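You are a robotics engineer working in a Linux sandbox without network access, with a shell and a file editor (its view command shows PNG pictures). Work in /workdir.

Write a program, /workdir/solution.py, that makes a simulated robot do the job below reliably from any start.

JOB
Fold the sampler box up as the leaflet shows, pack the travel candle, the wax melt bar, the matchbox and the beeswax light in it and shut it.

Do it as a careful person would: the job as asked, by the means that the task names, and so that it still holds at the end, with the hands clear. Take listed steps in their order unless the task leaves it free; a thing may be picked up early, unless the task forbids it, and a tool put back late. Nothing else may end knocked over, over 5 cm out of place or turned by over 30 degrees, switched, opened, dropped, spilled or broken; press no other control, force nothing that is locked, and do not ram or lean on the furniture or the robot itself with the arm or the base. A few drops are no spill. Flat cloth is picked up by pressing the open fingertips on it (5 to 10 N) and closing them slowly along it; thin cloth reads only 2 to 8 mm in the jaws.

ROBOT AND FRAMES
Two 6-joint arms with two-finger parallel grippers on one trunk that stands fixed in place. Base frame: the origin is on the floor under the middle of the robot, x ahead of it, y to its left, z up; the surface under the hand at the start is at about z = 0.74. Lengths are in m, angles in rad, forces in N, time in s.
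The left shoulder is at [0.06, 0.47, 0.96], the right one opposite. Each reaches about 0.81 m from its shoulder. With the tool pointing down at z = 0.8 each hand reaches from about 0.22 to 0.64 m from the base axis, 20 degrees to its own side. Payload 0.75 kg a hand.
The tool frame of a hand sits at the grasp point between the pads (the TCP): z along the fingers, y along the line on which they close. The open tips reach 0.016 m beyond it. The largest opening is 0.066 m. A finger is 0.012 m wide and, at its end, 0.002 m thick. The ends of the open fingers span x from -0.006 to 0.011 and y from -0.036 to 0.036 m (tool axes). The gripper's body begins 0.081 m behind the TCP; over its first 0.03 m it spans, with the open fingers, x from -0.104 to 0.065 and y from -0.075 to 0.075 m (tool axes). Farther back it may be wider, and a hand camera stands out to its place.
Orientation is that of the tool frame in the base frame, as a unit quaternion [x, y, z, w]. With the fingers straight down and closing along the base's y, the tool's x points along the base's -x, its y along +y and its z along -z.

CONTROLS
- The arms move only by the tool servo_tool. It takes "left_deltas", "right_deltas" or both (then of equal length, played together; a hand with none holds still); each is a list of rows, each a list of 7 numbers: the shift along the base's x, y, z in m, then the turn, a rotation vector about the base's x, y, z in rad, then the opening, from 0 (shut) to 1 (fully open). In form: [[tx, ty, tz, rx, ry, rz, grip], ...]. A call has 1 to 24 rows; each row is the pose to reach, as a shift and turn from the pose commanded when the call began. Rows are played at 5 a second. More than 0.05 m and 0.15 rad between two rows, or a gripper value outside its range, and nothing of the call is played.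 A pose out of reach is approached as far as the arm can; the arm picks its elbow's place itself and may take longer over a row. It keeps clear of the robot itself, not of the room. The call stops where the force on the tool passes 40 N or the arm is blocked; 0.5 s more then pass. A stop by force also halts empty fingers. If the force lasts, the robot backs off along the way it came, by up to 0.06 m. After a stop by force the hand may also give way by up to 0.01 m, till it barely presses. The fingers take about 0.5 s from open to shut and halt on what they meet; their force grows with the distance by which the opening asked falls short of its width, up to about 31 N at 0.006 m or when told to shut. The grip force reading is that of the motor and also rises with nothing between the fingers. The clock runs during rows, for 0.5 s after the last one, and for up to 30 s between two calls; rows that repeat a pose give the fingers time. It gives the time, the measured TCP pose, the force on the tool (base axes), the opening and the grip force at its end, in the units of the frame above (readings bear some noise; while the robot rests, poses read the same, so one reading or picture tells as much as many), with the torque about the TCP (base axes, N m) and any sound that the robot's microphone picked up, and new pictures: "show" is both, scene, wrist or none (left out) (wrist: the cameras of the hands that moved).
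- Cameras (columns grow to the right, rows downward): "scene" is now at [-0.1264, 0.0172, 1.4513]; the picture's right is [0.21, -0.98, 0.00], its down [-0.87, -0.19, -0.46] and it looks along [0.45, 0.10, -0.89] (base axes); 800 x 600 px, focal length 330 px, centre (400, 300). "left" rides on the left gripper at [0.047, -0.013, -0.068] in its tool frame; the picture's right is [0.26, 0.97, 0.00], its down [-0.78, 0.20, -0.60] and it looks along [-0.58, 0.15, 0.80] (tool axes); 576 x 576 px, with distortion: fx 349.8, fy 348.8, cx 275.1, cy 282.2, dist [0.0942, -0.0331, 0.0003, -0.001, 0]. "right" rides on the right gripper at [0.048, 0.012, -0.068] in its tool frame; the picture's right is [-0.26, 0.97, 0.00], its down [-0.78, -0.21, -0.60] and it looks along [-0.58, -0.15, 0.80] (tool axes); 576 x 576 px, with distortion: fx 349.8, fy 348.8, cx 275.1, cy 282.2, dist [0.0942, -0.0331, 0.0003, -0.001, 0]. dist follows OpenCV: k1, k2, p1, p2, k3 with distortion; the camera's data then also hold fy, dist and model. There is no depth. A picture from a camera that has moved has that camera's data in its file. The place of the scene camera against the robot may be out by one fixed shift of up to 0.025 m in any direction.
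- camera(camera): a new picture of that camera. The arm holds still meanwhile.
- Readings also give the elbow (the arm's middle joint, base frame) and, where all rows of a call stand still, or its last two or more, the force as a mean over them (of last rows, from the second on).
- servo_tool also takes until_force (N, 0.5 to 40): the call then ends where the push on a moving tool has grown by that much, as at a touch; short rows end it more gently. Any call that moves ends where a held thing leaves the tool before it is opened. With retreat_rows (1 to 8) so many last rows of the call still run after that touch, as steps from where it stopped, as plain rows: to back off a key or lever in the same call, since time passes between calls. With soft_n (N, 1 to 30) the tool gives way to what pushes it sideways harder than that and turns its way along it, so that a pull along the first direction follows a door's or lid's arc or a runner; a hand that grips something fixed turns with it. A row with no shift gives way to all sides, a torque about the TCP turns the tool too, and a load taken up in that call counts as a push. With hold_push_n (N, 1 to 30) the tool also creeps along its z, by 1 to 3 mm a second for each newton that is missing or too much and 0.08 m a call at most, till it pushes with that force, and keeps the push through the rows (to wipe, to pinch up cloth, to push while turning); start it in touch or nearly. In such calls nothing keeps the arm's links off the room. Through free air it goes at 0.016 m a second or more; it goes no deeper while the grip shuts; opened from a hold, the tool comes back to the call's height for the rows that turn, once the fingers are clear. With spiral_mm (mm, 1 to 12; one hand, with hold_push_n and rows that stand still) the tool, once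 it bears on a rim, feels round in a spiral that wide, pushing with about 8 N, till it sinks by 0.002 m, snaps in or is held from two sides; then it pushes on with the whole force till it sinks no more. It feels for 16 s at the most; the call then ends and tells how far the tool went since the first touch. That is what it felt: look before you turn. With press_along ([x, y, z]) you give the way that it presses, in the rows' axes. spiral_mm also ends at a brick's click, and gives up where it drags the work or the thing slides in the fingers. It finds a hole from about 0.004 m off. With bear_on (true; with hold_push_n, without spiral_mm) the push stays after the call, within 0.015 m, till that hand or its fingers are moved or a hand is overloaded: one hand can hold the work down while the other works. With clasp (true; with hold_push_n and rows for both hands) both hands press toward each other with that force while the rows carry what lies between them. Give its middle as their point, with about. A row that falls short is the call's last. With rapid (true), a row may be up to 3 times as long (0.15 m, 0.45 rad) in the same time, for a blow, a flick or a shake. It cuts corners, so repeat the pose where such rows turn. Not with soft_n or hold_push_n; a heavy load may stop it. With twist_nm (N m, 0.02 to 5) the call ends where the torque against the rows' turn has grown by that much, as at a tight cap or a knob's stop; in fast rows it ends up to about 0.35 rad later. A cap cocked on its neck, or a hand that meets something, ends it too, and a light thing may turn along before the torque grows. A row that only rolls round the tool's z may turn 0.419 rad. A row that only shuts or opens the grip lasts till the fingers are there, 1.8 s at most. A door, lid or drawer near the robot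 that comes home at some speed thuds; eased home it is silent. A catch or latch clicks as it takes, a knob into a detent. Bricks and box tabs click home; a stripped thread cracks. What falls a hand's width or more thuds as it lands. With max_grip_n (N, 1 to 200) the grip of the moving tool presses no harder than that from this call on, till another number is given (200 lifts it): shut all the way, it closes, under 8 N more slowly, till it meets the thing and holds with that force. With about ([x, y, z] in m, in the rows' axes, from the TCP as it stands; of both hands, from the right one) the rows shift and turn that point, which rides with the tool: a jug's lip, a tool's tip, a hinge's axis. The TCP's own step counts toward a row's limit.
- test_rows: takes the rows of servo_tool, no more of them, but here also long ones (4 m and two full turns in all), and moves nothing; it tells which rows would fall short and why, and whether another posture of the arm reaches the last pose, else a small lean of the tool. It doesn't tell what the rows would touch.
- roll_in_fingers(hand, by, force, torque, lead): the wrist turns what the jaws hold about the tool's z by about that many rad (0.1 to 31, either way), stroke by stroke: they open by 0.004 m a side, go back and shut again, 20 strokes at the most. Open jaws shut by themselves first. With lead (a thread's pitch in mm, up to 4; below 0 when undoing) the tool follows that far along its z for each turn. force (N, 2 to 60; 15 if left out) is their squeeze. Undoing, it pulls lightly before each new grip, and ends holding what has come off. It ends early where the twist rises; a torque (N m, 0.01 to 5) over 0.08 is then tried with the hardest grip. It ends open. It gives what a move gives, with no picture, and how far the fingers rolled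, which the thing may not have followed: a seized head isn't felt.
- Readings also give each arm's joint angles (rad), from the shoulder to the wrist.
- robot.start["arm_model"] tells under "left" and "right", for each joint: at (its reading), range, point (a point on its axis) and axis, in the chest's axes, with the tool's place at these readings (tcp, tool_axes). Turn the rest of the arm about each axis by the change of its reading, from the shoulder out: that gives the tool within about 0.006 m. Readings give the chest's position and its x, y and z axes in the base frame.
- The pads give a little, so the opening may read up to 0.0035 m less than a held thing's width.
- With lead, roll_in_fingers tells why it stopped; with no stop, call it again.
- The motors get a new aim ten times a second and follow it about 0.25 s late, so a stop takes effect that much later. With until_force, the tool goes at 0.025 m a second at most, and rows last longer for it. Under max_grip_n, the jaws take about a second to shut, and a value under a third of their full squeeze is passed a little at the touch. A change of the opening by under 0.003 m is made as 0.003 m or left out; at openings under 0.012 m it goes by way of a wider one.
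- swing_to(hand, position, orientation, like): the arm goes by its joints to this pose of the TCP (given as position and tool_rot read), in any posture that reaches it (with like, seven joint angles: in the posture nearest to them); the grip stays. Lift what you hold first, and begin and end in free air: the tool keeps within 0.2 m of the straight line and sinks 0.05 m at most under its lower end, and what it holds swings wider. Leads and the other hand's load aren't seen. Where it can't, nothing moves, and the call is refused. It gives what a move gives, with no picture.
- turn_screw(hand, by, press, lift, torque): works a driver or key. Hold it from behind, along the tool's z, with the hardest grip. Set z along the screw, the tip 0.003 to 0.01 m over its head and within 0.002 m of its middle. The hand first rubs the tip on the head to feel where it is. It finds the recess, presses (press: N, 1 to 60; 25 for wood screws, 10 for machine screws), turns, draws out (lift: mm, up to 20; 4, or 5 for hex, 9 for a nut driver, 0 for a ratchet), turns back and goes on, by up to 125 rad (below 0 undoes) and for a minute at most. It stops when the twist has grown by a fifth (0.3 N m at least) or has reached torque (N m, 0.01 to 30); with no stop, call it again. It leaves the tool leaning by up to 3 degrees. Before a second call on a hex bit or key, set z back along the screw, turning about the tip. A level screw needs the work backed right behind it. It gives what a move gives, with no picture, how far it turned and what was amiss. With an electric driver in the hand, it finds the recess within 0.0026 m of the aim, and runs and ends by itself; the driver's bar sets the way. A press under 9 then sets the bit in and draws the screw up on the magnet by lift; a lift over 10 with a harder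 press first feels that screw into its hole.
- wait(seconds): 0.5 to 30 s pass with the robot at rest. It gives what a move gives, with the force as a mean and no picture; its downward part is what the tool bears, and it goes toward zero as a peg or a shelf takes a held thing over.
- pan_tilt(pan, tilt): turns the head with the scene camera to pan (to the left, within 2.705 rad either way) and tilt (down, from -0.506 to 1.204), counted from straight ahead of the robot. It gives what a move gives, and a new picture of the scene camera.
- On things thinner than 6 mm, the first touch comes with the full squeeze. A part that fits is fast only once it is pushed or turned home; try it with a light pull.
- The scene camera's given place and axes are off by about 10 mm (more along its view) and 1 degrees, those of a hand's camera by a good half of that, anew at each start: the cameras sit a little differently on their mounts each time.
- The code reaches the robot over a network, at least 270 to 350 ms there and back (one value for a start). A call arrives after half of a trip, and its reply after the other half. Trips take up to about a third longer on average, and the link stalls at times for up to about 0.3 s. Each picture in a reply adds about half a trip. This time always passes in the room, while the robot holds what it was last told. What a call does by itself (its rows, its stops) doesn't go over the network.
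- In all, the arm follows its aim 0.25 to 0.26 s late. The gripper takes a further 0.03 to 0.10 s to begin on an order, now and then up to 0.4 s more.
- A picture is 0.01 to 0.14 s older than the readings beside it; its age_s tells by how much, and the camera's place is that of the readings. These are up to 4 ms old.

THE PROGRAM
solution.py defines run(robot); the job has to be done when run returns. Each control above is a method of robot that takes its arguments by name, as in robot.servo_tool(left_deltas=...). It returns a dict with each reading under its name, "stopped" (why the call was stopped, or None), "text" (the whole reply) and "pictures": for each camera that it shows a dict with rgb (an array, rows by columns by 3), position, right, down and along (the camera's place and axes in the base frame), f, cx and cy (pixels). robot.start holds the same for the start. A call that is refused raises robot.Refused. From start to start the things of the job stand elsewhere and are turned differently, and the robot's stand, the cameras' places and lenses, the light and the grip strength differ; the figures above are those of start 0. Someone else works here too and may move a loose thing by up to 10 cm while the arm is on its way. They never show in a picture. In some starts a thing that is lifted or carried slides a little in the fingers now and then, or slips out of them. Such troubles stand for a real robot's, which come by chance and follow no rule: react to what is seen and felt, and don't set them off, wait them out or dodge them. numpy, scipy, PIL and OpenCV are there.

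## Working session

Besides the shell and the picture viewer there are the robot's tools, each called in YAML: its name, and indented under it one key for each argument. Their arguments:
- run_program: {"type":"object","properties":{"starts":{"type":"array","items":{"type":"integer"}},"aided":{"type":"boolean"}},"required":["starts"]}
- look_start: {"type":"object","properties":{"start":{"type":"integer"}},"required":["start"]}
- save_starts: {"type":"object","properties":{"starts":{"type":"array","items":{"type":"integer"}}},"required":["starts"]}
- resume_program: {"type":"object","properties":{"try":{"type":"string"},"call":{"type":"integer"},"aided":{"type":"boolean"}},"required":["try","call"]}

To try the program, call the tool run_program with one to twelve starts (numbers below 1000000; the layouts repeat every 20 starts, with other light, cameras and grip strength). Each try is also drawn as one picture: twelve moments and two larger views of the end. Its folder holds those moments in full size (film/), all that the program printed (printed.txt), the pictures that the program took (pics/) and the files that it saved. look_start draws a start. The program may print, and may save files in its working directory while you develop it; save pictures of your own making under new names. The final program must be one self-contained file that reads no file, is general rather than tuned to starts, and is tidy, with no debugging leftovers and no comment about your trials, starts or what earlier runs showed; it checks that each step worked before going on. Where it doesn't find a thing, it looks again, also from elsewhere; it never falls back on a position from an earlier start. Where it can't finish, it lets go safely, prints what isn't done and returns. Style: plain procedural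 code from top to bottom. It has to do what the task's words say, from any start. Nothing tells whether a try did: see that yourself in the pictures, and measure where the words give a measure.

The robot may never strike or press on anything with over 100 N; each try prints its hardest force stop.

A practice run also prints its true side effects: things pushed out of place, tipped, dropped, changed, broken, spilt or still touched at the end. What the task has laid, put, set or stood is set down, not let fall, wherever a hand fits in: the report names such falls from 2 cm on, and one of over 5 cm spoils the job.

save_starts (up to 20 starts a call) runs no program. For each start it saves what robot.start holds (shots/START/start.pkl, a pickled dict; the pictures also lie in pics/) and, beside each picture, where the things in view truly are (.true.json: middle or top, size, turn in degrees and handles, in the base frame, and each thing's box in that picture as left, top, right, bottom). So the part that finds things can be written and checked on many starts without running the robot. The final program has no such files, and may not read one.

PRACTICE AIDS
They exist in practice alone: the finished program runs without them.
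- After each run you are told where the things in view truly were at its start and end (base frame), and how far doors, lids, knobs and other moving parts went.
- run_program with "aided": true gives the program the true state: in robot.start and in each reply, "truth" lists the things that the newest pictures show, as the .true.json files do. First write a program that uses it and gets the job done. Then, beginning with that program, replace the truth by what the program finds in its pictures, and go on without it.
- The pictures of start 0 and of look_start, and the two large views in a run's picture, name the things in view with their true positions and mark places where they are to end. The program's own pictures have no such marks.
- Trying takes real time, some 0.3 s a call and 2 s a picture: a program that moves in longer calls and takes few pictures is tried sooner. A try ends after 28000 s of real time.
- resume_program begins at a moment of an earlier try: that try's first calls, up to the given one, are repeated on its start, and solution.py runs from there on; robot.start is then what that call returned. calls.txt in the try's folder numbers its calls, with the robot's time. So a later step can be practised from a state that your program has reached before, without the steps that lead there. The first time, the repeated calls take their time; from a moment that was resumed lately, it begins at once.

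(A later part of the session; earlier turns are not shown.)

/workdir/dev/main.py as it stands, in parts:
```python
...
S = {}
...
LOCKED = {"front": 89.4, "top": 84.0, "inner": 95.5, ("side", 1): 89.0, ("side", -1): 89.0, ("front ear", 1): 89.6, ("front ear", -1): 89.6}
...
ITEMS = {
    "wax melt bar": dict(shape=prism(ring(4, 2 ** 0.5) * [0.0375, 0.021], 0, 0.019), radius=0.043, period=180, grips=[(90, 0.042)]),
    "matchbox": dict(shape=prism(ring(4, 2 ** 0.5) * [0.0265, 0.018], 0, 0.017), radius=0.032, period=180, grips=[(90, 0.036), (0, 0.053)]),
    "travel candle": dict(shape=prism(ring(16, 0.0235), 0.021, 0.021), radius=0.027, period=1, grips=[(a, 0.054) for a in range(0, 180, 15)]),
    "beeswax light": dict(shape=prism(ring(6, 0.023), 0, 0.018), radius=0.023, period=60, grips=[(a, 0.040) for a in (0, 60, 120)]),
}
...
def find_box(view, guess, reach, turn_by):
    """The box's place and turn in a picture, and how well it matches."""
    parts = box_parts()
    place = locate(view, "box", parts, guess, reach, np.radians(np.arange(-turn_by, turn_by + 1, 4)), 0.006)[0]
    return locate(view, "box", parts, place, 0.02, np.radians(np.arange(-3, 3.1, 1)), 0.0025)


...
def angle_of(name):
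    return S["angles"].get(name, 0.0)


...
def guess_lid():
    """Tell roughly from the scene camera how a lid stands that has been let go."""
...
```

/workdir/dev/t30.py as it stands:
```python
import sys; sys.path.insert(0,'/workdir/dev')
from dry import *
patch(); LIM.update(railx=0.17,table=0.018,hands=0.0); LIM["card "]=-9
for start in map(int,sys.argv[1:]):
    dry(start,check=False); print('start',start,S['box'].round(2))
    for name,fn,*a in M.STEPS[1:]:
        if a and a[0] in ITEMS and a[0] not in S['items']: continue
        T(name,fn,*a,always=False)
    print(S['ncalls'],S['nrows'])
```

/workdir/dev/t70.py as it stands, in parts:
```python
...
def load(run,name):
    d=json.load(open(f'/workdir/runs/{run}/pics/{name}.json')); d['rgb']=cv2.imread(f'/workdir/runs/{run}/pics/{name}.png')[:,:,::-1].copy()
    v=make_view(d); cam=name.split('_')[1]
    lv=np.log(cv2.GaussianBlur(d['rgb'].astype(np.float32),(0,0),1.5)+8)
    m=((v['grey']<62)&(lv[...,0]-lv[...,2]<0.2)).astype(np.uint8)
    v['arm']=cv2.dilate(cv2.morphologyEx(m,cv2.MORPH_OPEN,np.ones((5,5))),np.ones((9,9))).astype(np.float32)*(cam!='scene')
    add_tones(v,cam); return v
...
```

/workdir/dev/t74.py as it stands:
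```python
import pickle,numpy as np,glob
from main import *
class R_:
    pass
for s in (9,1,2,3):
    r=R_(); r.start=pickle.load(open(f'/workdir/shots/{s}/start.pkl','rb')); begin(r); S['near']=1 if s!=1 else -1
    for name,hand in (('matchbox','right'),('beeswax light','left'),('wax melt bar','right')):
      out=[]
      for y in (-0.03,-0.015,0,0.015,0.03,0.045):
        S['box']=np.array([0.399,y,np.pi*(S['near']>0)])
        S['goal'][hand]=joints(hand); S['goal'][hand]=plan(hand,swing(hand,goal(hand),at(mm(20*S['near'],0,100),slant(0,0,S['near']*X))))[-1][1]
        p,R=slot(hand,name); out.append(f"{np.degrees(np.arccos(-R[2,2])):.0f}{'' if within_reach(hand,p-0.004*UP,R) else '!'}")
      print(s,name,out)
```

```bash
cd /workdir/dev; sed -i 's/for y in (-0.03,-0.015,0,0.015,0.03,0.045)/for y in (-0.02,-0.01,0,0.01,0.02,0.03)/' t74.py; python t74.py; cat > t75.py <<'E'
from t70 import *
S.update(table={},near=1,locked=True,load=None,packed=set(ITEMS))
A=dict(LOCKED); A.update({('wing',1):92,('wing',-1):90,'flap':62,('back ear',1):88,('back ear',-1):88})
M.step_aside=lambda:None
for run,name,near in (('128_start63','659_scene',1),('118_start38','661_scene',1),('122_start48','702_scene',1),('122_start43','693_scene',1),('128_start60','690_scene',1),('128_start61','780_scene',-1),('128_start65','762_scene',1),('128_start66','639_scene',1),('128_start62','688_scene',1),('128_start64','670_scene',1),('128_start67','696_scene',1),('128_start68','646_scene',1),('128_start70','697_scene',1)):
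    S['table']={}; load(run,'003_scene'); v=load(run,name); S['box']=np.array([0.39,0.01*near,np.pi*(near>0)]); S['angles']=dict(A)
    M.scene_view=lambda:v; guess_lid(); p,s=find_box(v,S['box'],0.15,40); print(run,angle_of('back'),angle_of('lid'),np.round(p*[1000,1000,57.3]),round(s,2))
E
python t75.py
```

```text
9 matchbox ['0', '0', '0', '2', '6', '8']
9 beeswax light ['2', '0', '0', '0', '0', '0']
9 wax melt bar ['0', '0', '0', '0', '0', '2']
1 matchbox ['0', '0', '0', '2', '6', '8']
1 beeswax light ['2', '0', '0', '0', '0', '0']
1 wax melt bar ['0', '0', '0', '0', '0', '2']
2 matchbox ['0', '0', '0', '2', '6', '8']
2 beeswax light ['2', '0', '0', '0', '0', '0']
2 wax melt bar ['0', '0', '0', '0', '0', '2']
3 matchbox ['0', '0', '0', '2', '6', '8']
3 beeswax light ['2', '0', '0', '0', '0', '0']
3 wax melt bar ['0', '0', '0', '0', '0', '2']
128_start63 38 8 [389.  80. 198.] 0.68
118_start38 45 18 [316. 131. 219.] 0.73
122_start48 45 18 [374. 134. 194.] 0.52
122_start43 90 90 [390.  -6. 180.] 0.94
128_start60 90 90 [388.  39. 179.] 0.93
128_start61 90 90 [414. -28.   3.] 0.92
128_start65 90 90 [402.  20. 180.] 0.92
128_start66 90 90 [403.  -6. 180.] 0.85
128_start62 90 90 [418.  14. 183.] 0.86
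128_start64 90 90 [392.  10. 179.] 0.94
128_start67 90 90 [406.  10. 180.] 0.93
128_start68 90 90 [434.  35. 179.] 0.92
128_start70 90 90 [406.  29. 180.] 0.95
```

```bash
cd /workdir/dev; timeout 300 python t30.py 9 2>&1 | tail -12; timeout 200 python t64.py 2>&1 | tail -2; cp main.py main_v12.py; cp main.py ../solution.py
```

```text
start 9 [0.46 0.08 2.9 ]
raising the sides | plimt l=7(j1 push:1034) plimt r=11(j1 push:981)
folding in the front ears | plimt l=0(j5 push:1076)
folding in the back ears | plimt r=0(j5 push:1076)
rolling the front wall | plimt l=10(j1 push:1160)
folding the lid's wings and flap | plimt l=10(j1 push:1041) plimt r=10(j1 push:1034)
packing the wax melt bar | plimt r=9(j1 set_down:1405)
packing the matchbox | plimt r=4(j1 set_down:1405)
packing the travel candle | plimt r=8(j1 pick:1383)
packing the beeswax light | plimt l=7(j1 pick:1383)
shutting the lid | plimt r=3(j4 push:1237)
386 3045
156 94 0.0 table 0.076 (0.06, 'finger/forearm')
shut | card l=-1(flap 6/24 push:1764) hands=45(d405/rail 4/5 push:1001)
```

run_program:
  starts: [63,69,71,72,73,74,75,76,77,78,79,80]
  aided: false

```text
start 63: the program ran to its end; ended at 1429 s after 639 calls; force stops 0; side effects: none; picture: runs/129_start63/film.png
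truly, at the start (base frame, m): sampler box middle [0.391, 0.005, 0.741], turned -174.0 degrees; travel candle middle [0.377, -0.36, 0.75], turned 49.0 degrees; sampler box inside top [0.391, 0.003, 0.743], turned -174.0 degrees; wax melt bar middle [0.557, -0.521, 0.749], turned 51.0 degrees; matchbox middle [0.284, -0.37, 0.748], turned 64.0 degrees; beeswax light middle [0.433, 0.264, 0.749], turned -49.0 degrees; sampler box front wall middle [0.379, 0.111, 0.741], turned to -0.0 degrees (shut 90.0, open 0.0); sampler box right side middle [0.28, -0.007, 0.741], turned to 0.0 degrees (shut 90.0, open 0.0); sampler box wall top middle [0.376, 0.138, 0.741], turned to -0.0 degrees (shut 90.0, open 0.0); sampler box right front ear middle [0.269, 0.1, 0.741], turned to -0.0 degrees (shut 90.0, open 0.0); sampler box inner wall middle [0.373, 0.166, 0.741], turned to 0.0 degrees (shut 90.0, open 0.0); sampler box left side middle [0.501, 0.017, 0.741], turned to 0.0 degrees (shut 90.0, open 0.0); sampler box back wall middle [0.402, -0.101, 0.741], turned to -0.0 degrees (shut 90.0, open 0.0); sampler box left front ear middle [0.489, 0.124, 0.741], turned to -0.0 degrees (shut 90.0, open 0.0); sampler box lid flap middle [0.423, -0.297, 0.741], turned to 0.0 degrees (shut 90.0, open 0.0); sampler box right back ear middle [0.292, -0.112, 0.741], turned to 0.0 degrees (shut 90.0, open 0.0)
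truly, at the end (base frame, m): sampler box middle [0.386, 0.005, 0.741], turned -179.0 degrees; fan vane middle [0.362, 0.605, 0.764], turned 0.0 degrees; fan vane middle [0.362, 0.66, 0.764], turned 0.0 degrees; fan vane middle [0.527, 0.605, 0.764], turned 0.0 degrees; fan vane middle [0.362, 0.715, 0.764], turned 0.0 degrees; fan vane middle [0.527, 0.66, 0.764], turned 0.0 degrees; fan vane middle [0.527, 0.715, 0.764], turned 0.0 degrees; sampler box wall top middle [0.385, 0.084, 0.791], turned to 86.1 degrees (shut 90.0, open 0.0); sampler box right front ear middle [0.327, 0.083, 0.766], turned to 89.6 degrees (shut 90.0, open 0.0); sampler box front wall middle [0.385, 0.087, 0.766], turned to 89.4 degrees (shut 90.0, open 0.0); sampler box lid flap middle [0.385, 0.075, 0.775], turned to 88.3 degrees (shut 90.0, open 0.0); sampler box inner wall middle [0.385, 0.08, 0.767], turned to 93.1 degrees (shut 90.0, open 0.0); sampler box back wall middle [0.388, -0.077, 0.766], turned to 87.3 degrees (shut 90.0, open 0.0)
truly, parts that move: sampler box front wall turns from 90 (shut) to 0 (open) degrees: -0 at the start, -0.9 to 91.3 on the way, 89.4 at the end; sampler box right side turns from 90 (shut) to 0 (open) degrees: 0 at the start, 0 to 144.6 on the way, 89.4 at the end; sampler box wall top turns from 90 (shut) to 0 (open) degrees: -0 at the start, -0.3 to 99 on the way, 86.1 at the end; sampler box right front ear turns from 90 (shut) to 0 (open) degrees: -0 at the start, -23.1 to 144.2 on the way, 89.6 at the end; sampler box inner wall turns from 90 (shut) to 0 (open) degrees: 0 at the start, -0.3 to 107.1 on the way, 93.1 at the end; sampler box left side turns from 90 (shut) to 0 (open) degrees: 0 at the start, 0 to 148.3 on the way, 89 at the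 end; sampler box back wall turns from 90 (shut) to 0 (open) degrees: -0 at the start, -1.7 to 90.5 on the way, 87.3 at the end; sampler box left front ear turns from 90 (shut) to 0 (open) degrees: -0 at the start, -33.9 to 150.2 on the way, 89.6 at the end
The box is folded, packed and shut.

start 69: the program ran to its end; ended at 1374 s after 597 calls; force stops 0; side effects: none; picture: runs/129_start69/film.png
truly, at the start (base frame, m): sampler box middle [0.46, 0.078, 0.741], turned 166.0 degrees; travel candle middle [0.66, -0.229, 0.75], turned -116.0 degrees; sampler box inside top [0.459, 0.076, 0.743], turned 166.0 degrees; wax melt bar middle [0.37, -0.476, 0.749], turned -136.0 degrees; matchbox middle [0.466, -0.339, 0.748], turned -11.0 degrees; beeswax light middle [0.693, 0.322, 0.749], turned -48.0 degrees; sampler box right lid wing middle [0.31, -0.101, 0.741], turned to 0.0 degrees (shut 90.0, open 0.0); sampler box right side middle [0.352, 0.105, 0.741], turned to 0.0 degrees (shut 90.0, open 0.0); sampler box lid flap middle [0.384, -0.216, 0.741], turned to 0.0 degrees (shut 90.0, open 0.0); sampler box right back ear middle [0.326, 0.003, 0.741], turned to 0.0 degrees (shut 90.0, open 0.0); sampler box lid middle [0.408, -0.123, 0.741], turned to 0.0 degrees (shut 90.0, open 0.0); sampler box right front ear middle [0.379, 0.209, 0.741], turned to -0.0 degrees (shut 90.0, open 0.0); sampler box back wall middle [0.433, -0.025, 0.741], turned to -0.0 degrees (shut 90.0, open 0.0); sampler box left lid wing middle [0.505, -0.151, 0.741], turned to 0.0 degrees (shut 90.0, open 0.0); sampler box front wall middle [0.486, 0.181, 0.741], turned to -0.0 degrees (shut 90.0, open 0.0); sampler box wall top middle [0.493, 0.208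, 0.741], turned to -0.0 degrees (shut 90.0, open 0.0)
truly, at the end (base frame, m): sampler box middle [0.392, 0.013, 0.741], turned -179.0 degrees; fan vane middle [0.462, 0.655, 0.764], turned 0.0 degrees; fan vane middle [0.462, 0.71, 0.764], turned 0.0 degrees; sampler box wall top middle [0.39, 0.091, 0.791], turned to 84.0 degrees (shut 90.0, open 0.0); sampler box right front ear middle [0.333, 0.09, 0.766], turned to 89.6 degrees (shut 90.0, open 0.0); sampler box front wall middle [0.39, 0.094, 0.766], turned to 89.4 degrees (shut 90.0, open 0.0); fan vane middle [0.462, 0.765, 0.764], turned 0.0 degrees; sampler box inner wall middle [0.39, 0.087, 0.767], turned to 95.1 degrees (shut 90.0, open 0.0); sampler box lid flap middle [0.39, 0.084, 0.765], turned to 88.3 degrees (shut 90.0, open 0.0)
truly, parts that move: sampler box right lid wing turns from 90 (shut) to 0 (open) degrees: 0 at the start, 0 to 155.9 on the way, 90.4 at the end; sampler box right side turns from 90 (shut) to 0 (open) degrees: 0 at the start, 0 to 146.7 on the way, 89.4 at the end; sampler box lid flap turns from 90 (shut) to 0 (open) degrees: 0 at the start, 0 to 111.2 on the way, 88.3 at the end; sampler box right back ear turns from 90 (shut) to 0 (open) degrees: 0 at the start, -27.9 to 139.2 on the way, 89.6 at the end; sampler box lid turns from 90 (shut) to 0 (open) degrees: 0 at the start, -0.3 to 92 on the way, 92 at the end; sampler box right front ear turns from 90 (shut) to 0 (open) degrees: -0 at the start, -27.9 to 143.5 on the way, 89.6 at the end; sampler box back wall turns from 90 (shut) to 0 (open) degrees: -0 at the start, -1.5 to 90.5 on the way, 90 at the end; sampler box left lid wing turns from 90 (shut) to 0 (open) degrees: 0 at the start, 0 to 157.1 on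 the way, 90.8 at the end
The box is folded, packed and shut.

start 71: the program ran to its end; ended at 1546 s after 683 calls; force stops 1, the hardest at 40 N; side effects: none; picture: runs/129_start71/film.png
truly, at the start (base frame, m): sampler box middle [0.419, 0.001, 0.741], turned -161.0 degrees; travel candle middle [0.519, -0.424, 0.75], turned 133.0 degrees; sampler box inside top [0.419, 0.0, 0.743], turned -161.0 degrees; wax melt bar middle [0.325, -0.365, 0.749], turned 30.0 degrees; matchbox middle [0.642, -0.386, 0.748], turned -138.0 degrees; beeswax light middle [0.319, 0.271, 0.749], turned 160.0 degrees; sampler box right side middle [0.314, -0.035, 0.741], turned to 0.0 degrees (shut 90.0, open 0.0); sampler box right front ear middle [0.279, 0.066, 0.741], turned to -0.0 degrees (shut 90.0, open 0.0); sampler box front wall middle [0.384, 0.102, 0.741], turned to -0.0 degrees (shut 90.0, open 0.0); sampler box wall top middle [0.375, 0.128, 0.741], turned to -0.0 degrees (shut 90.0, open 0.0); sampler box inner wall middle [0.366, 0.154, 0.741], turned to 0.0 degrees (shut 90.0, open 0.0); sampler box right back ear middle [0.349, -0.135, 0.741], turned to 0.0 degrees (shut 90.0, open 0.0); sampler box back wall middle [0.454, -0.099, 0.741], turned to -0.0 degrees (shut 90.0, open 0.0); sampler box left side middle [0.524, 0.038, 0.741], turned to 0.0 degrees (shut 90.0, open 0.0); sampler box left front ear middle [0.488, 0.139, 0.741], turned to -0.0 degrees (shut 90.0, open 0.0); sampler box left back ear middle [0.558, -0.062, 0.741], turned to 0.0 degrees (shut 90.0, open 0.0)
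truly, at the end (base frame, m): sampler box middle [0.385, 0.019, 0.741], turned -179.0 degrees; fan vane middle [0.412, 0.655, 0.764], turned 0.0 degrees; fan vane middle [0.412, 0.71, 0.764], turned 0.0 degrees; fan vane middle [0.577, 0.655, 0.764], turned 0.0 degrees; fan vane middle [0.412, 0.765, 0.764], turned 0.0 degrees; sampler box wall top middle [0.384, 0.097, 0.791], turned to 83.9 degrees (shut 90.0, open 0.0); sampler box right front ear middle [0.326, 0.096, 0.766], turned to 89.6 degrees (shut 90.0, open 0.0); sampler box front wall middle [0.384, 0.101, 0.766], turned to 89.4 degrees (shut 90.0, open 0.0); sampler box inner wall middle [0.384, 0.094, 0.767], turned to 95.3 degrees (shut 90.0, open 0.0); sampler box lid flap middle [0.384, 0.09, 0.766], turned to 88.4 degrees (shut 90.0, open 0.0); fan vane middle [0.577, 0.71, 0.764], turned 0.0 degrees; sampler box back wall middle [0.386, -0.063, 0.766], turned to 89.9 degrees (shut 90.0, open 0.0)
truly, parts that move: sampler box right side turns from 90 (shut) to 0 (open) degrees: 0 at the start, 0 to 146 on the way, 89.4 at the end; sampler box right front ear turns from 90 (shut) to 0 (open) degrees: -0 at the start, -27 to 142.3 on the way, 89.6 at the end; sampler box front wall turns from 90 (shut) to 0 (open) degrees: -0 at the start, -1.9 to 91.4 on the way, 89.4 at the end; sampler box wall top turns from 90 (shut) to 0 (open) degrees: -0 at the start, -0.4 to 99.4 on the way, 83.9 at the end; sampler box inner wall turns from 90 (shut) to 0 (open) degrees: 0 at the start, -0.8 to 108 on the way, 95.3 at the end; sampler box right back ear turns from 90 (shut) to 0 (open) degrees: 0 at the start, -27 to 139.6 on the way, 89.6 at the end; sampler box back wall turns from 90 (shut) to 0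 (open) degrees: -0 at the start, -1.4 to 90.5 on the way, 89.9 at the end; sampler box left side turns from 90 (shut) to 0 (open) degrees: 0 at the start, 0 to 147.4 on the way, 88.9 at the end
find blank: the right camera does not show the fingertips clearly
raise sides: the move was stopped: stopped in row 7 (left hand): the force on the tool passed its limit at 40 N (the readings are from after the stop); the commanded pose is now the measured one
The box is folded, packed and shut.

start 72: the program ran to its end; ended at 1445 s after 629 calls; force stops 0; side effects: none; picture: runs/129_start72/film.png
truly, at the start (base frame, m): sampler box middle [0.407, 0.041, 0.741], turned -4.0 degrees; travel candle middle [0.35, -0.4, 0.75], turned -133.0 degrees; sampler box inside top [0.407, 0.042, 0.743], turned -4.0 degrees; wax melt bar middle [0.498, -0.362, 0.749], turned 61.0 degrees; matchbox middle [0.311, -0.269, 0.748], turned -139.0 degrees; beeswax light middle [0.536, 0.482, 0.749], turned 92.0 degrees; sampler box left side middle [0.296, 0.049, 0.741], turned to 0.0 degrees (shut 90.0, open 0.0); sampler box back wall middle [0.415, 0.147, 0.741], turned to -0.0 degrees (shut 90.0, open 0.0); sampler box left back ear middle [0.304, 0.154, 0.741], turned to 0.0 degrees (shut 90.0, open 0.0); sampler box front wall middle [0.399, -0.065, 0.741], turned to -0.0 degrees (shut 90.0, open 0.0); sampler box left front ear middle [0.289, -0.059, 0.741], turned to -0.0 degrees (shut 90.0, open 0.0); sampler box wall top middle [0.397, -0.093, 0.741], turned to -0.0 degrees (shut 90.0, open 0.0); sampler box right side middle [0.518, 0.033, 0.741], turned to 0.0 degrees (shut 90.0, open 0.0); sampler box inner wall middle [0.395, -0.121, 0.741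], turned to 0.0 degrees (shut 90.0, open 0.0); sampler box right back ear middle [0.525, 0.138, 0.741], turned to 0.0 degrees (shut 90.0, open 0.0); sampler box right front ear middle [0.51, -0.075, 0.741], turned to -0.0 degrees (shut 90.0, open 0.0)
truly, at the end (base frame, m): sampler box middle [0.4, -0.031, 0.741], turned -7.0 degrees; travel candle middle [0.355, -0.048, 0.753], turned 139.0 degrees; sampler box inside top [0.4, -0.029, 0.743], turned -7.0 degrees; wax melt bar middle [0.429, -0.054, 0.752], turned -4.0 degrees; matchbox middle [0.369, 0.011, 0.751], turned 172.0 degrees; beeswax light middle [0.438, -0.001, 0.752], turned 88.0 degrees; fan vane middle [0.412, 0.705, 0.764], turned 0.0 degrees; sampler box wall top middle [0.391, -0.109, 0.791], turned to 84.8 degrees (shut 90.0, open 0.0); fan vane middle [0.412, 0.76, 0.764], turned 0.0 degrees; sampler box front wall middle [0.39, -0.112, 0.766], turned to 89.4 degrees (shut 90.0, open 0.0); sampler box inner wall middle [0.391, -0.105, 0.767], turned to 94.3 degrees (shut 90.0, open 0.0); sampler box lid flap middle [0.392, -0.101, 0.765], turned to 85.9 degrees (shut 90.0, open 0.0); fan vane middle [0.577, 0.705, 0.764], turned 0.0 degrees
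truly, parts that move: sampler box left side turns from 90 (shut) to 0 (open) degrees: 0 at the start, 0 to 145.8 on the way, 89.5 at the end; sampler box back wall turns from 90 (shut) to 0 (open) degrees: -0 at the start, -1.9 to 90.5 on the way, 88.1 at the end; sampler box left back ear turns from 90 (shut) to 0 (open) degrees: 0 at the start, -26.5 to 139.4 on the way, 89.5 at the end; sampler box front wall turns from 90 (shut) to 0 (open) degrees: -0 at the start, -0.8 to 90.8 on the way, 89.4 at the end; sampler box left front ear turns from 90 (shut) to 0 (open) degrees: -0 at the start, -26.5 to 141.5 on the way, 89.6 at the end; sampler box wall top turns from 90 (shut) to 0 (open) degrees: -0 at the start, -0.4 to 98.5 on the way, 84.8 at the end; sampler box right side turns from 90 (shut) to 0 (open) degrees: 0 at the start, 0 to 146.4 on the way, 89 at the end; sampler box inner wall turns from 90 (shut) to 0 (open) degrees: 0 at the start, 0 to 107.7 on the way, 94.3 at the end
pack: the move was stopped: stopped in row 6 (right hand): the held thing left the tool; the commanded pose is now the measured one
The box is folded, packed and shut.

start 73: the program ran to its end; ended at 1872 s after 815 calls; force stops 3, the hardest at 40 N; side effects: none; picture: runs/129_start73/film.png
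truly, at the start (base frame, m): sampler box middle [0.41, 0.082, 0.741], turned -174.0 degrees; travel candle middle [0.6, -0.377, 0.75], turned 5.0 degrees; sampler box inside top [0.411, 0.08, 0.743], turned -174.0 degrees; wax melt bar middle [0.374, -0.331, 0.749], turned 126.0 degrees; matchbox middle [0.548, -0.293, 0.748], turned -149.0 degrees; beeswax light middle [0.403, 0.361, 0.749], turned -131.0 degrees; sampler box right lid wing middle [0.33, -0.137, 0.741], turned to 0.0 degrees (shut 90.0, open 0.0); sampler box lid flap middle [0.44, -0.22, 0.741], turned to 0.0 degrees (shut 90.0, open 0.0); sampler box lid middle [0.431, -0.124, 0.741], turned to 0.0 degrees (shut 90.0, open 0.0); sampler box right side middle [0.3, 0.071, 0.741], turned to -0.0 degrees (shut 90.0, open 0.0); sampler box right back ear middle [0.31, -0.034, 0.741], turned to 0.0 degrees (shut 90.0, open 0.0); sampler box back wall middle [0.421, -0.024, 0.741], turned to -0.0 degrees (shut 90.0, open 0.0); sampler box left lid wing middle [0.531, -0.118, 0.741], turned to 0.0 degrees (shut 90.0, open 0.0); sampler box right front ear middle [0.289, 0.178, 0.741], turned to -0.0 degrees (shut 90.0, open 0.0); sampler box front wall middle [0.4, 0.188, 0.741], turned to -0.0 degrees (shut 90.0, open 0.0); sampler box wall top middle [0.397, 0.216, 0.741], turned to -0.0 degrees (shut 90.0, open 0.0)
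truly, at the end (base frame, m): sampler box middle [0.394, 0.018, 0.741], turned -176.0 degrees; travel candle middle [0.338, 0.001, 0.753], turned -6.0 degrees; sampler box inside top [0.394, 0.016, 0.743], turned -176.0 degrees; wax melt bar middle [0.425, -0.004, 0.752], turned -160.0 degrees; matchbox middle [0.356, 0.046, 0.751], turned 171.0 degrees; beeswax light middle [0.418, 0.039, 0.752], turned -82.0 degrees; sampler box lid flap middle [0.409, -0.211, 0.882], turned to 64.1 degrees (shut 90.0, open 0.0); sampler box right lid wing middle [0.325, -0.159, 0.823], turned to 94.1 degrees (shut 90.0, open 0.0); fan vane middle [0.462, 0.655, 0.764], turned 0.0 degrees; sampler box lid middle [0.406, -0.165, 0.808], turned to 32.9 degrees (shut 90.0, open 0.0); sampler box left lid wing middle [0.487, -0.148, 0.823], turned to 91.6 degrees (shut 90.0, open 0.0); fan vane middle [0.462, 0.71, 0.764], turned 0.0 degrees; sampler box wall top middle [0.389, 0.096, 0.791], turned to 83.8 degrees (shut 90.0, open 0.0); sampler box front wall middle [0.388, 0.099, 0.766], turned to 89.4 degrees (shut 90.0, open 0.0); sampler box right front ear middle [0.331, 0.092, 0.767], turned to 89.9 degrees (shut 90.0, open 0.0); fan vane middle [0.462, 0.765, 0.764], turned 0.0 degrees
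truly, parts that move: sampler box right lid wing turns from 90 (shut) to 0 (open) degrees: 0 at the start, 0 to 161.7 on the way, 94.1 at the end; sampler box lid flap turns from 90 (shut) to 0 (open) degrees: 0 at the start, 0 to 110.5 on the way, 64.1 at the end; sampler box lid turns from 90 (shut) to 0 (open) degrees: 0 at the start, -0.2 to 74.2 on the way, 32.9 at the end; sampler box right side turns from 90 (shut) to 0 (open) degrees: -0 at the start, -0 to 146 on the way, 88.8 at the end; sampler box right back ear turns from 90 (shut) to 0 (open) degrees: 0 at the start, -26.9 to 139.6 on the way, 81.3 at the end; sampler box back wall turns from 90 (shut) to 0 (open) degrees: -0 at the start, -1.4 to 46.2 on the way, 13.7 at the end; sampler box left lid wing turns from 90 (shut) to 0 (open) degrees: 0 at the start, 0 to 158.3 on the way, 91.6 at the end; sampler box right front ear turns from 90 (shut) to 0 (open) degrees: -0 at the start, -27 to 146.1 on the way, 89.9 at the end
shut lid: a wing of the lid has caught on the box
shut lid: the move was stopped: stopped in row 2 (right hand): the force on the tool passed its limit at 40 N (the readings are from after the stop); the commanded pose is now the measured one
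shut lid: a wing of the lid has caught on the box
shut lid: the move was stopped: stopped in row 2 (right hand): the force on the tool passed its limit at 40 N (the readings are from after the stop); the commanded pose is now the measured one
shut lid: a wing of the lid has caught on the box
shut lid: the move was stopped: stopped in row 2 (right hand): the force on the tool passed its limit at 40 N (the readings are from after the stop); the commanded pose is now the measured one
shut lid: a wing of the lid has caught on the box
Not done: shutting the lid

start 74: the program ran to its end; ended at 1798 s after 717 calls; force stops 0; side effects: none; picture: runs/129_start74/film.png
truly, at the start (base frame, m): sampler box middle [0.428, -0.007, 0.741], turned -17.0 degrees; travel candle middle [0.369, -0.447, 0.75], turned 72.0 degrees; sampler box inside top [0.428, -0.005, 0.743], turned -17.0 degrees; wax melt bar middle [0.52, -0.425, 0.749], turned 72.0 degrees; matchbox middle [0.331, -0.356, 0.748], turned 74.0 degrees; beeswax light middle [0.45, 0.383, 0.749], turned 65.0 degrees; sampler box left side middle [0.321, 0.025, 0.741], turned to 0.0 degrees (shut 90.0, open 0.0); sampler box left back ear middle [0.352, 0.126, 0.741], turned to 0.0 degrees (shut 90.0, open 0.0); sampler box left front ear middle [0.291, -0.078, 0.741], turned to -0.0 degrees (shut 90.0, open 0.0); sampler box back wall middle [0.458, 0.095, 0.741], turned to -0.0 degrees (shut 90.0, open 0.0); sampler box front wall middle [0.397, -0.108, 0.741], turned to -0.0 degrees (shut 90.0, open 0.0); sampler box wall top middle [0.389, -0.135, 0.741], turned to -0.0 degrees (shut 90.0, open 0.0); sampler box inner wall middle [0.382, -0.161, 0.741], turned to 0.0 degrees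 (shut 90.0, open 0.0); sampler box right side middle [0.534, -0.038, 0.741], turned to 0.0 degrees (shut 90.0, open 0.0); sampler box left lid wing middle [0.391, 0.224, 0.741], turned to 0.0 degrees (shut 90.0, open 0.0); sampler box right back ear middle [0.564, 0.063, 0.741], turned to 0.0 degrees (shut 90.0, open 0.0)
truly, at the end (base frame, m): sampler box middle [0.389, -0.003, 0.741], turned 0.0 degrees; travel candle middle [0.343, -0.036, 0.753], turned 79.0 degrees; wax melt bar middle [0.417, -0.027, 0.752], turned -2.0 degrees; matchbox middle [0.345, 0.012, 0.751], turned 17.0 degrees; fan vane middle [0.412, 0.655, 0.764], turned 0.0 degrees; fan vane middle [0.412, 0.71, 0.764], turned 0.0 degrees; fan vane middle [0.577, 0.655, 0.764], turned 0.0 degrees; sampler box lid flap middle [0.389, -0.086, 0.833], turned to 7.6 degrees (shut 90.0, open 0.0); fan vane middle [0.412, 0.765, 0.764], turned 0.0 degrees; sampler box wall top middle [0.389, -0.082, 0.791], turned to 84.3 degrees (shut 90.0, open 0.0); sampler box back wall middle [0.389, 0.08, 0.766], turned to 86.0 degrees (shut 90.0, open 0.0); fan vane middle [0.577, 0.71, 0.764], turned 0.0 degrees; sampler box left back ear middle [0.33, 0.075, 0.766], turned to 89.3 degrees (shut 90.0, open 0.0); sampler box inner wall middle [0.389, -0.078, 0.767], turned to 94.8 degrees (shut 90.0, open 0.0)
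truly, parts that move: sampler box left side turns from 90 (shut) to 0 (open) degrees: 0 at the start, 0 to 145.6 on the way, 89.1 at the end; sampler box left back ear turns from 90 (shut) to 0 (open) degrees: 0 at the start, -25.8 to 157.8 on the way, 89.3 at the end; sampler box left front ear turns from 90 (shut) to 0 (open) degrees: -0 at the start, -25.8 to 145 on the way, 89.6 at the end; sampler box back wall turns from 90 (shut) to 0 (open) degrees: -0 at the start, -1.5 to 89.8 on the way, 86 at the end; sampler box front wall turns from 90 (shut) to 0 (open) degrees: -0 at the start, -1.8 to 91 on the way, 89.4 at the end; sampler box wall top turns from 90 (shut) to 0 (open) degrees: -0 at the start, -0.3 to 99.2 on the way, 84.3 at the end; sampler box inner wall turns from 90 (shut) to 0 (open) degrees: 0 at the start, -0.5 to 108.2 on the way, 94.8 at the end; sampler box right side turns from 90 (shut) to 0 (open) degrees: 0 at the start, 0 to 146.3 on the way, 89.1 at the end
shut lid: the lid has not come over the box
shut lid: the lid has not come over the box
shut lid: the lid has sprung open
shut lid: the lid stays ajar
shut lid: the lid stays ajar
shut lid: the lid stays ajar
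shut lid: the lid stays ajar
Not done: shutting the lid

start 75: the program ran to its end; ended at 1346 s after 606 calls; force stops 0; side effects: none; picture: runs/129_start75/film.png
truly, at the start (base frame, m): sampler box middle [0.408, 0.037, 0.741], turned 152.0 degrees; travel candle middle [0.416, -0.317, 0.75], turned -103.0 degrees; sampler box inside top [0.407, 0.035, 0.743], turned 152.0 degrees; wax melt bar middle [0.55, -0.437, 0.749], turned 115.0 degrees; matchbox middle [0.443, -0.412, 0.748], turned 134.0 degrees; beeswax light middle [0.338, 0.329, 0.749], turned 41.0 degrees; sampler box right side middle [0.31, 0.089, 0.741], turned to 0.0 degrees (shut 90.0, open 0.0); sampler box right back ear middle [0.26, -0.005, 0.741], turned to 0.0 degrees (shut 90.0, open 0.0); sampler box back wall middle [0.358, -0.057, 0.741], turned to -0.0 degrees (shut 90.0, open 0.0); sampler box right front ear middle [0.36, 0.184, 0.741], turned to -0.0 degrees (shut 90.0, open 0.0); sampler box left lid wing middle [0.398, -0.196, 0.741], turned to 0.0 degrees (shut 90.0, open 0.0); sampler box lid flap middle [0.266, -0.232, 0.741], turned to 0.0 degrees (shut 90.0, open 0.0); sampler box lid middle [0.311, -0.146, 0.741], turned to 0.0 degrees (shut 90.0, open 0.0); sampler box right lid wing middle [0.22, -0.102, 0.741], turned to 0.0 degrees (shut 90.0, open 0.0); sampler box front wall middle [0.458, 0.131, 0.741], turned to -0.0 degrees (shut 90.0, open 0.0); sampler box wall top middle [0.471, 0.155, 0.741], turned to -0.0 degrees (shut 90.0, open 0.0)
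truly, at the end (base frame, m): sampler box middle [0.381, 0.017, 0.741], turned 180.0 degrees; fan vane middle [0.362, 0.655, 0.764], turned 0.0 degrees; fan vane middle [0.362, 0.71, 0.764], turned 0.0 degrees; fan vane middle [0.527, 0.655, 0.764], turned 0.0 degrees; fan vane middle [0.362, 0.765, 0.764], turned 0.0 degrees; sampler box wall top middle [0.382, 0.096, 0.791], turned to 85.5 degrees (shut 90.0, open 0.0); fan vane middle [0.527, 0.71, 0.764], turned 0.0 degrees; sampler box right front ear middle [0.324, 0.096, 0.766], turned to 89.6 degrees (shut 90.0, open 0.0); sampler box front wall middle [0.382, 0.099, 0.766], turned to 89.4 degrees (shut 90.0, open 0.0); sampler box inner wall middle [0.382, 0.092, 0.767], turned to 93.7 degrees (shut 90.0, open 0.0); sampler box lid flap middle [0.382, 0.089, 0.768], turned to 89.1 degrees (shut 90.0, open 0.0); fan vane middle [0.527, 0.765, 0.764], turned 0.0 degrees; sampler box back wall middle [0.381, -0.064, 0.766], turned to 90.0 degrees (shut 90.0, open 0.0)
truly, parts that move: sampler box right side turns from 90 (shut) to 0 (open) degrees: 0 at the start, 0 to 144.5 on the way, 89.3 at the end; sampler box right back ear turns from 90 (shut) to 0 (open) degrees: 0 at the start, -22.8 to 142.7 on the way, 89.6 at the end; sampler box back wall turns from 90 (shut) to 0 (open) degrees: -0 at the start, -1.6 to 90.5 on the way, 90 at the end; sampler box right front ear turns from 90 (shut) to 0 (open) degrees: -0 at the start, -22.8 to 141.5 on the way, 89.6 at the end; sampler box left lid wing turns from 90 (shut) to 0 (open) degrees: 0 at the start, 0 to 157.1 on the way, 91 at the end; sampler box lid flap turns from 90 (shut) to 0 (open) degrees: 0 at the start, 0 to 112.9 on the way, 89.1 at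 the end; sampler box lid turns from 90 (shut) to 0 (open) degrees: 0 at the start, -0.4 to 91.1 on the way, 91.1 at the end; sampler box right lid wing turns from 90 (shut) to 0 (open) degrees: 0 at the start, 0 to 154.6 on the way, 89.7 at the end
The box is folded, packed and shut.

start 76: the program ran to its end; ended at 1448 s after 632 calls; force stops 0; side effects: none; picture: runs/129_start76/film.png
truly, at the start (base frame, m): sampler box middle [0.459, -0.003, 0.741], turned 169.0 degrees; travel candle middle [0.536, -0.449, 0.75], turned -175.0 degrees; sampler box inside top [0.458, -0.005, 0.743], turned 169.0 degrees; wax melt bar middle [0.482, -0.369, 0.749], turned -160.0 degrees; matchbox middle [0.642, -0.283, 0.748], turned -4.0 degrees; beeswax light middle [0.532, 0.314, 0.749], turned 13.0 degrees; sampler box right front ear middle [0.37, 0.123, 0.741], turned to -0.0 degrees (shut 90.0, open 0.0); sampler box right side middle [0.349, 0.018, 0.741], turned to 0.0 degrees (shut 90.0, open 0.0); sampler box lid flap middle [0.401, -0.302, 0.741], turned to 0.0 degrees (shut 90.0, open 0.0); sampler box front wall middle [0.479, 0.101, 0.741], turned to -0.0 degrees (shut 90.0, open 0.0); sampler box wall top middle [0.484, 0.128, 0.741], turned to -0.0 degrees (shut 90.0, open 0.0); sampler box inner wall middle [0.489, 0.155, 0.741], turned to 0.0 degrees (shut 90.0, open 0.0); sampler box left lid wing middle [0.517, -0.229, 0.741], turned to 0.0 degrees (shut 90.0, open 0.0); sampler box lid middle [0.419, -0.207, 0.741], turned to 0.0 degrees (shut 90.0, open 0.0); sampler box right back ear middle [0.329, -0.086, 0.741], turned to 0.0 degrees (shut 90.0, open 0.0); sampler box back wall middle [0.438, -0.108, 0.741],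 turned to -0.0 degrees (shut 90.0, open 0.0)
truly, at the end (base frame, m): sampler box middle [0.378, 0.006, 0.741], turned 179.0 degrees; fan vane middle [0.412, 0.605, 0.764], turned 0.0 degrees; fan vane middle [0.412, 0.66, 0.764], turned 0.0 degrees; fan vane middle [0.412, 0.715, 0.764], turned 0.0 degrees; fan vane middle [0.577, 0.605, 0.764], turned 0.0 degrees; fan vane middle [0.577, 0.66, 0.764], turned 0.0 degrees; sampler box wall top middle [0.38, 0.085, 0.791], turned to 86.8 degrees (shut 90.0, open 0.0); sampler box right front ear middle [0.323, 0.086, 0.766], turned to 89.6 degrees (shut 90.0, open 0.0); sampler box front wall middle [0.38, 0.088, 0.766], turned to 89.4 degrees (shut 90.0, open 0.0); sampler box inner wall middle [0.38, 0.081, 0.767], turned to 92.3 degrees (shut 90.0, open 0.0); fan vane middle [0.577, 0.715, 0.764], turned 0.0 degrees; sampler box lid flap middle [0.38, 0.077, 0.765], turned to 88.1 degrees (shut 90.0, open 0.0); sampler box back wall middle [0.377, -0.075, 0.766], turned to 90.0 degrees (shut 90.0, open 0.0)
truly, parts that move: sampler box right front ear turns from 90 (shut) to 0 (open) degrees: -0 at the start, -26 to 144 on the way, 89.6 at the end; sampler box right side turns from 90 (shut) to 0 (open) degrees: 0 at the start, 0 to 145.7 on the way, 89.4 at the end; sampler box lid flap turns from 90 (shut) to 0 (open) degrees: 0 at the start, 0 to 110.1 on the way, 88.1 at the end; sampler box front wall turns from 90 (shut) to 0 (open) degrees: -0 at the start, -1.2 to 90.9 on the way, 89.4 at the end; sampler box wall top turns from 90 (shut) to 0 (open) degrees: -0 at the start, -0.3 to 98.4 on the way, 86.8 at the end; sampler box inner wall turns from 90 (shut) to 0 (open) degrees: 0 at the start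, -0.2 to 108.1 on the way, 92.3 at the end; sampler box left lid wing turns from 90 (shut) to 0 (open) degrees: 0 at the start, 0 to 157.6 on the way, 91.5 at the end; sampler box lid turns from 90 (shut) to 0 (open) degrees: 0 at the start, -0.3 to 92.1 on the way, 92.1 at the end
The box is folded, packed and shut.

start 77: the program ran to its end; ended at 1463 s after 628 calls; force stops 0; side effects: none; picture: runs/129_start77/film.png
truly, at the start (base frame, m): sampler box middle [0.418, -0.008, 0.741], turned 164.0 degrees; travel candle middle [0.507, -0.336, 0.75], turned 160.0 degrees; sampler box inside top [0.418, -0.01, 0.743], turned 164.0 degrees; wax melt bar middle [0.632, -0.343, 0.749], turned -132.0 degrees; matchbox middle [0.358, -0.432, 0.748], turned 156.0 degrees; beeswax light middle [0.308, 0.219, 0.749], turned -13.0 degrees; sampler box lid flap middle [0.334, -0.3, 0.741], turned to 0.0 degrees (shut 90.0, open 0.0); sampler box left lid wing middle [0.457, -0.238, 0.741], turned to 0.0 degrees (shut 90.0, open 0.0); sampler box right side middle [0.311, 0.023, 0.741], turned to 0.0 degrees (shut 90.0, open 0.0); sampler box right back ear middle [0.282, -0.079, 0.741], turned to 0.0 degrees (shut 90.0, open 0.0); sampler box right front ear middle [0.341, 0.126, 0.741], turned to -0.0 degrees (shut 90.0, open 0.0); sampler box lid middle [0.361, -0.207, 0.741], turned to 0.0 degrees (shut 90.0, open 0.0); sampler box back wall middle [0.389, -0.11, 0.741], turned to -0.0 degrees (shut 90.0, open 0.0); sampler box front wall middle [0.448, 0.094, 0.741], turned to -0.0 degrees (shut 90.0, open 0.0); sampler box wall top middle [0.456, 0.121, 0.741], turned to -0.0 degrees (shut 90.0, open 0.0); sampler box right lid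 wing middle [0.263, -0.182, 0.741], turned to 0.0 degrees (shut 90.0, open 0.0)
truly, at the end (base frame, m): sampler box middle [0.394, 0.018, 0.741], turned -175.0 degrees; fan vane middle [0.412, 0.605, 0.764], turned 0.0 degrees; fan vane middle [0.412, 0.66, 0.764], turned 0.0 degrees; fan vane middle [0.412, 0.715, 0.764], turned 0.0 degrees; fan vane middle [0.577, 0.605, 0.764], turned 0.0 degrees; sampler box wall top middle [0.388, 0.096, 0.791], turned to 85.7 degrees (shut 90.0, open 0.0); fan vane middle [0.577, 0.66, 0.764], turned 0.0 degrees; sampler box front wall middle [0.387, 0.099, 0.766], turned to 89.4 degrees (shut 90.0, open 0.0); sampler box right front ear middle [0.33, 0.091, 0.766], turned to 89.6 degrees (shut 90.0, open 0.0); sampler box inner wall middle [0.388, 0.092, 0.767], turned to 93.4 degrees (shut 90.0, open 0.0); sampler box lid flap middle [0.388, 0.088, 0.77], turned to 87.1 degrees (shut 90.0, open 0.0); fan vane middle [0.577, 0.715, 0.764], turned 0.0 degrees
truly, parts that move: sampler box lid flap turns from 90 (shut) to 0 (open) degrees: 0 at the start, 0 to 118.6 on the way, 87.1 at the end; sampler box left lid wing turns from 90 (shut) to 0 (open) degrees: 0 at the start, 0 to 158.5 on the way, 93.7 at the end; sampler box right side turns from 90 (shut) to 0 (open) degrees: 0 at the start, 0 to 145.5 on the way, 89.4 at the end; sampler box right back ear turns from 90 (shut) to 0 (open) degrees: 0 at the start, -25.6 to 139.9 on the way, 89.4 at the end; sampler box right front ear turns from 90 (shut) to 0 (open) degrees: -0 at the start, -25.6 to 143.4 on the way, 89.6 at the end; sampler box lid turns from 90 (shut) to 0 (open) degrees: 0 at the start, -0.2 to 92.6 on the way, 92.6 at the end; sampler box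 back wall turns from 90 (shut) to 0 (open) degrees: -0 at the start, -1.5 to 90.5 on the way, 87.4 at the end; sampler box front wall turns from 90 (shut) to 0 (open) degrees: -0 at the start, -0.7 to 90.8 on the way, 89.4 at the end
The box is folded, packed and shut.

start 78: the program ran to its end; ended at 1426 s after 628 calls; force stops 1, the hardest at 40 N; side effects: none; picture: runs/129_start78/film.png
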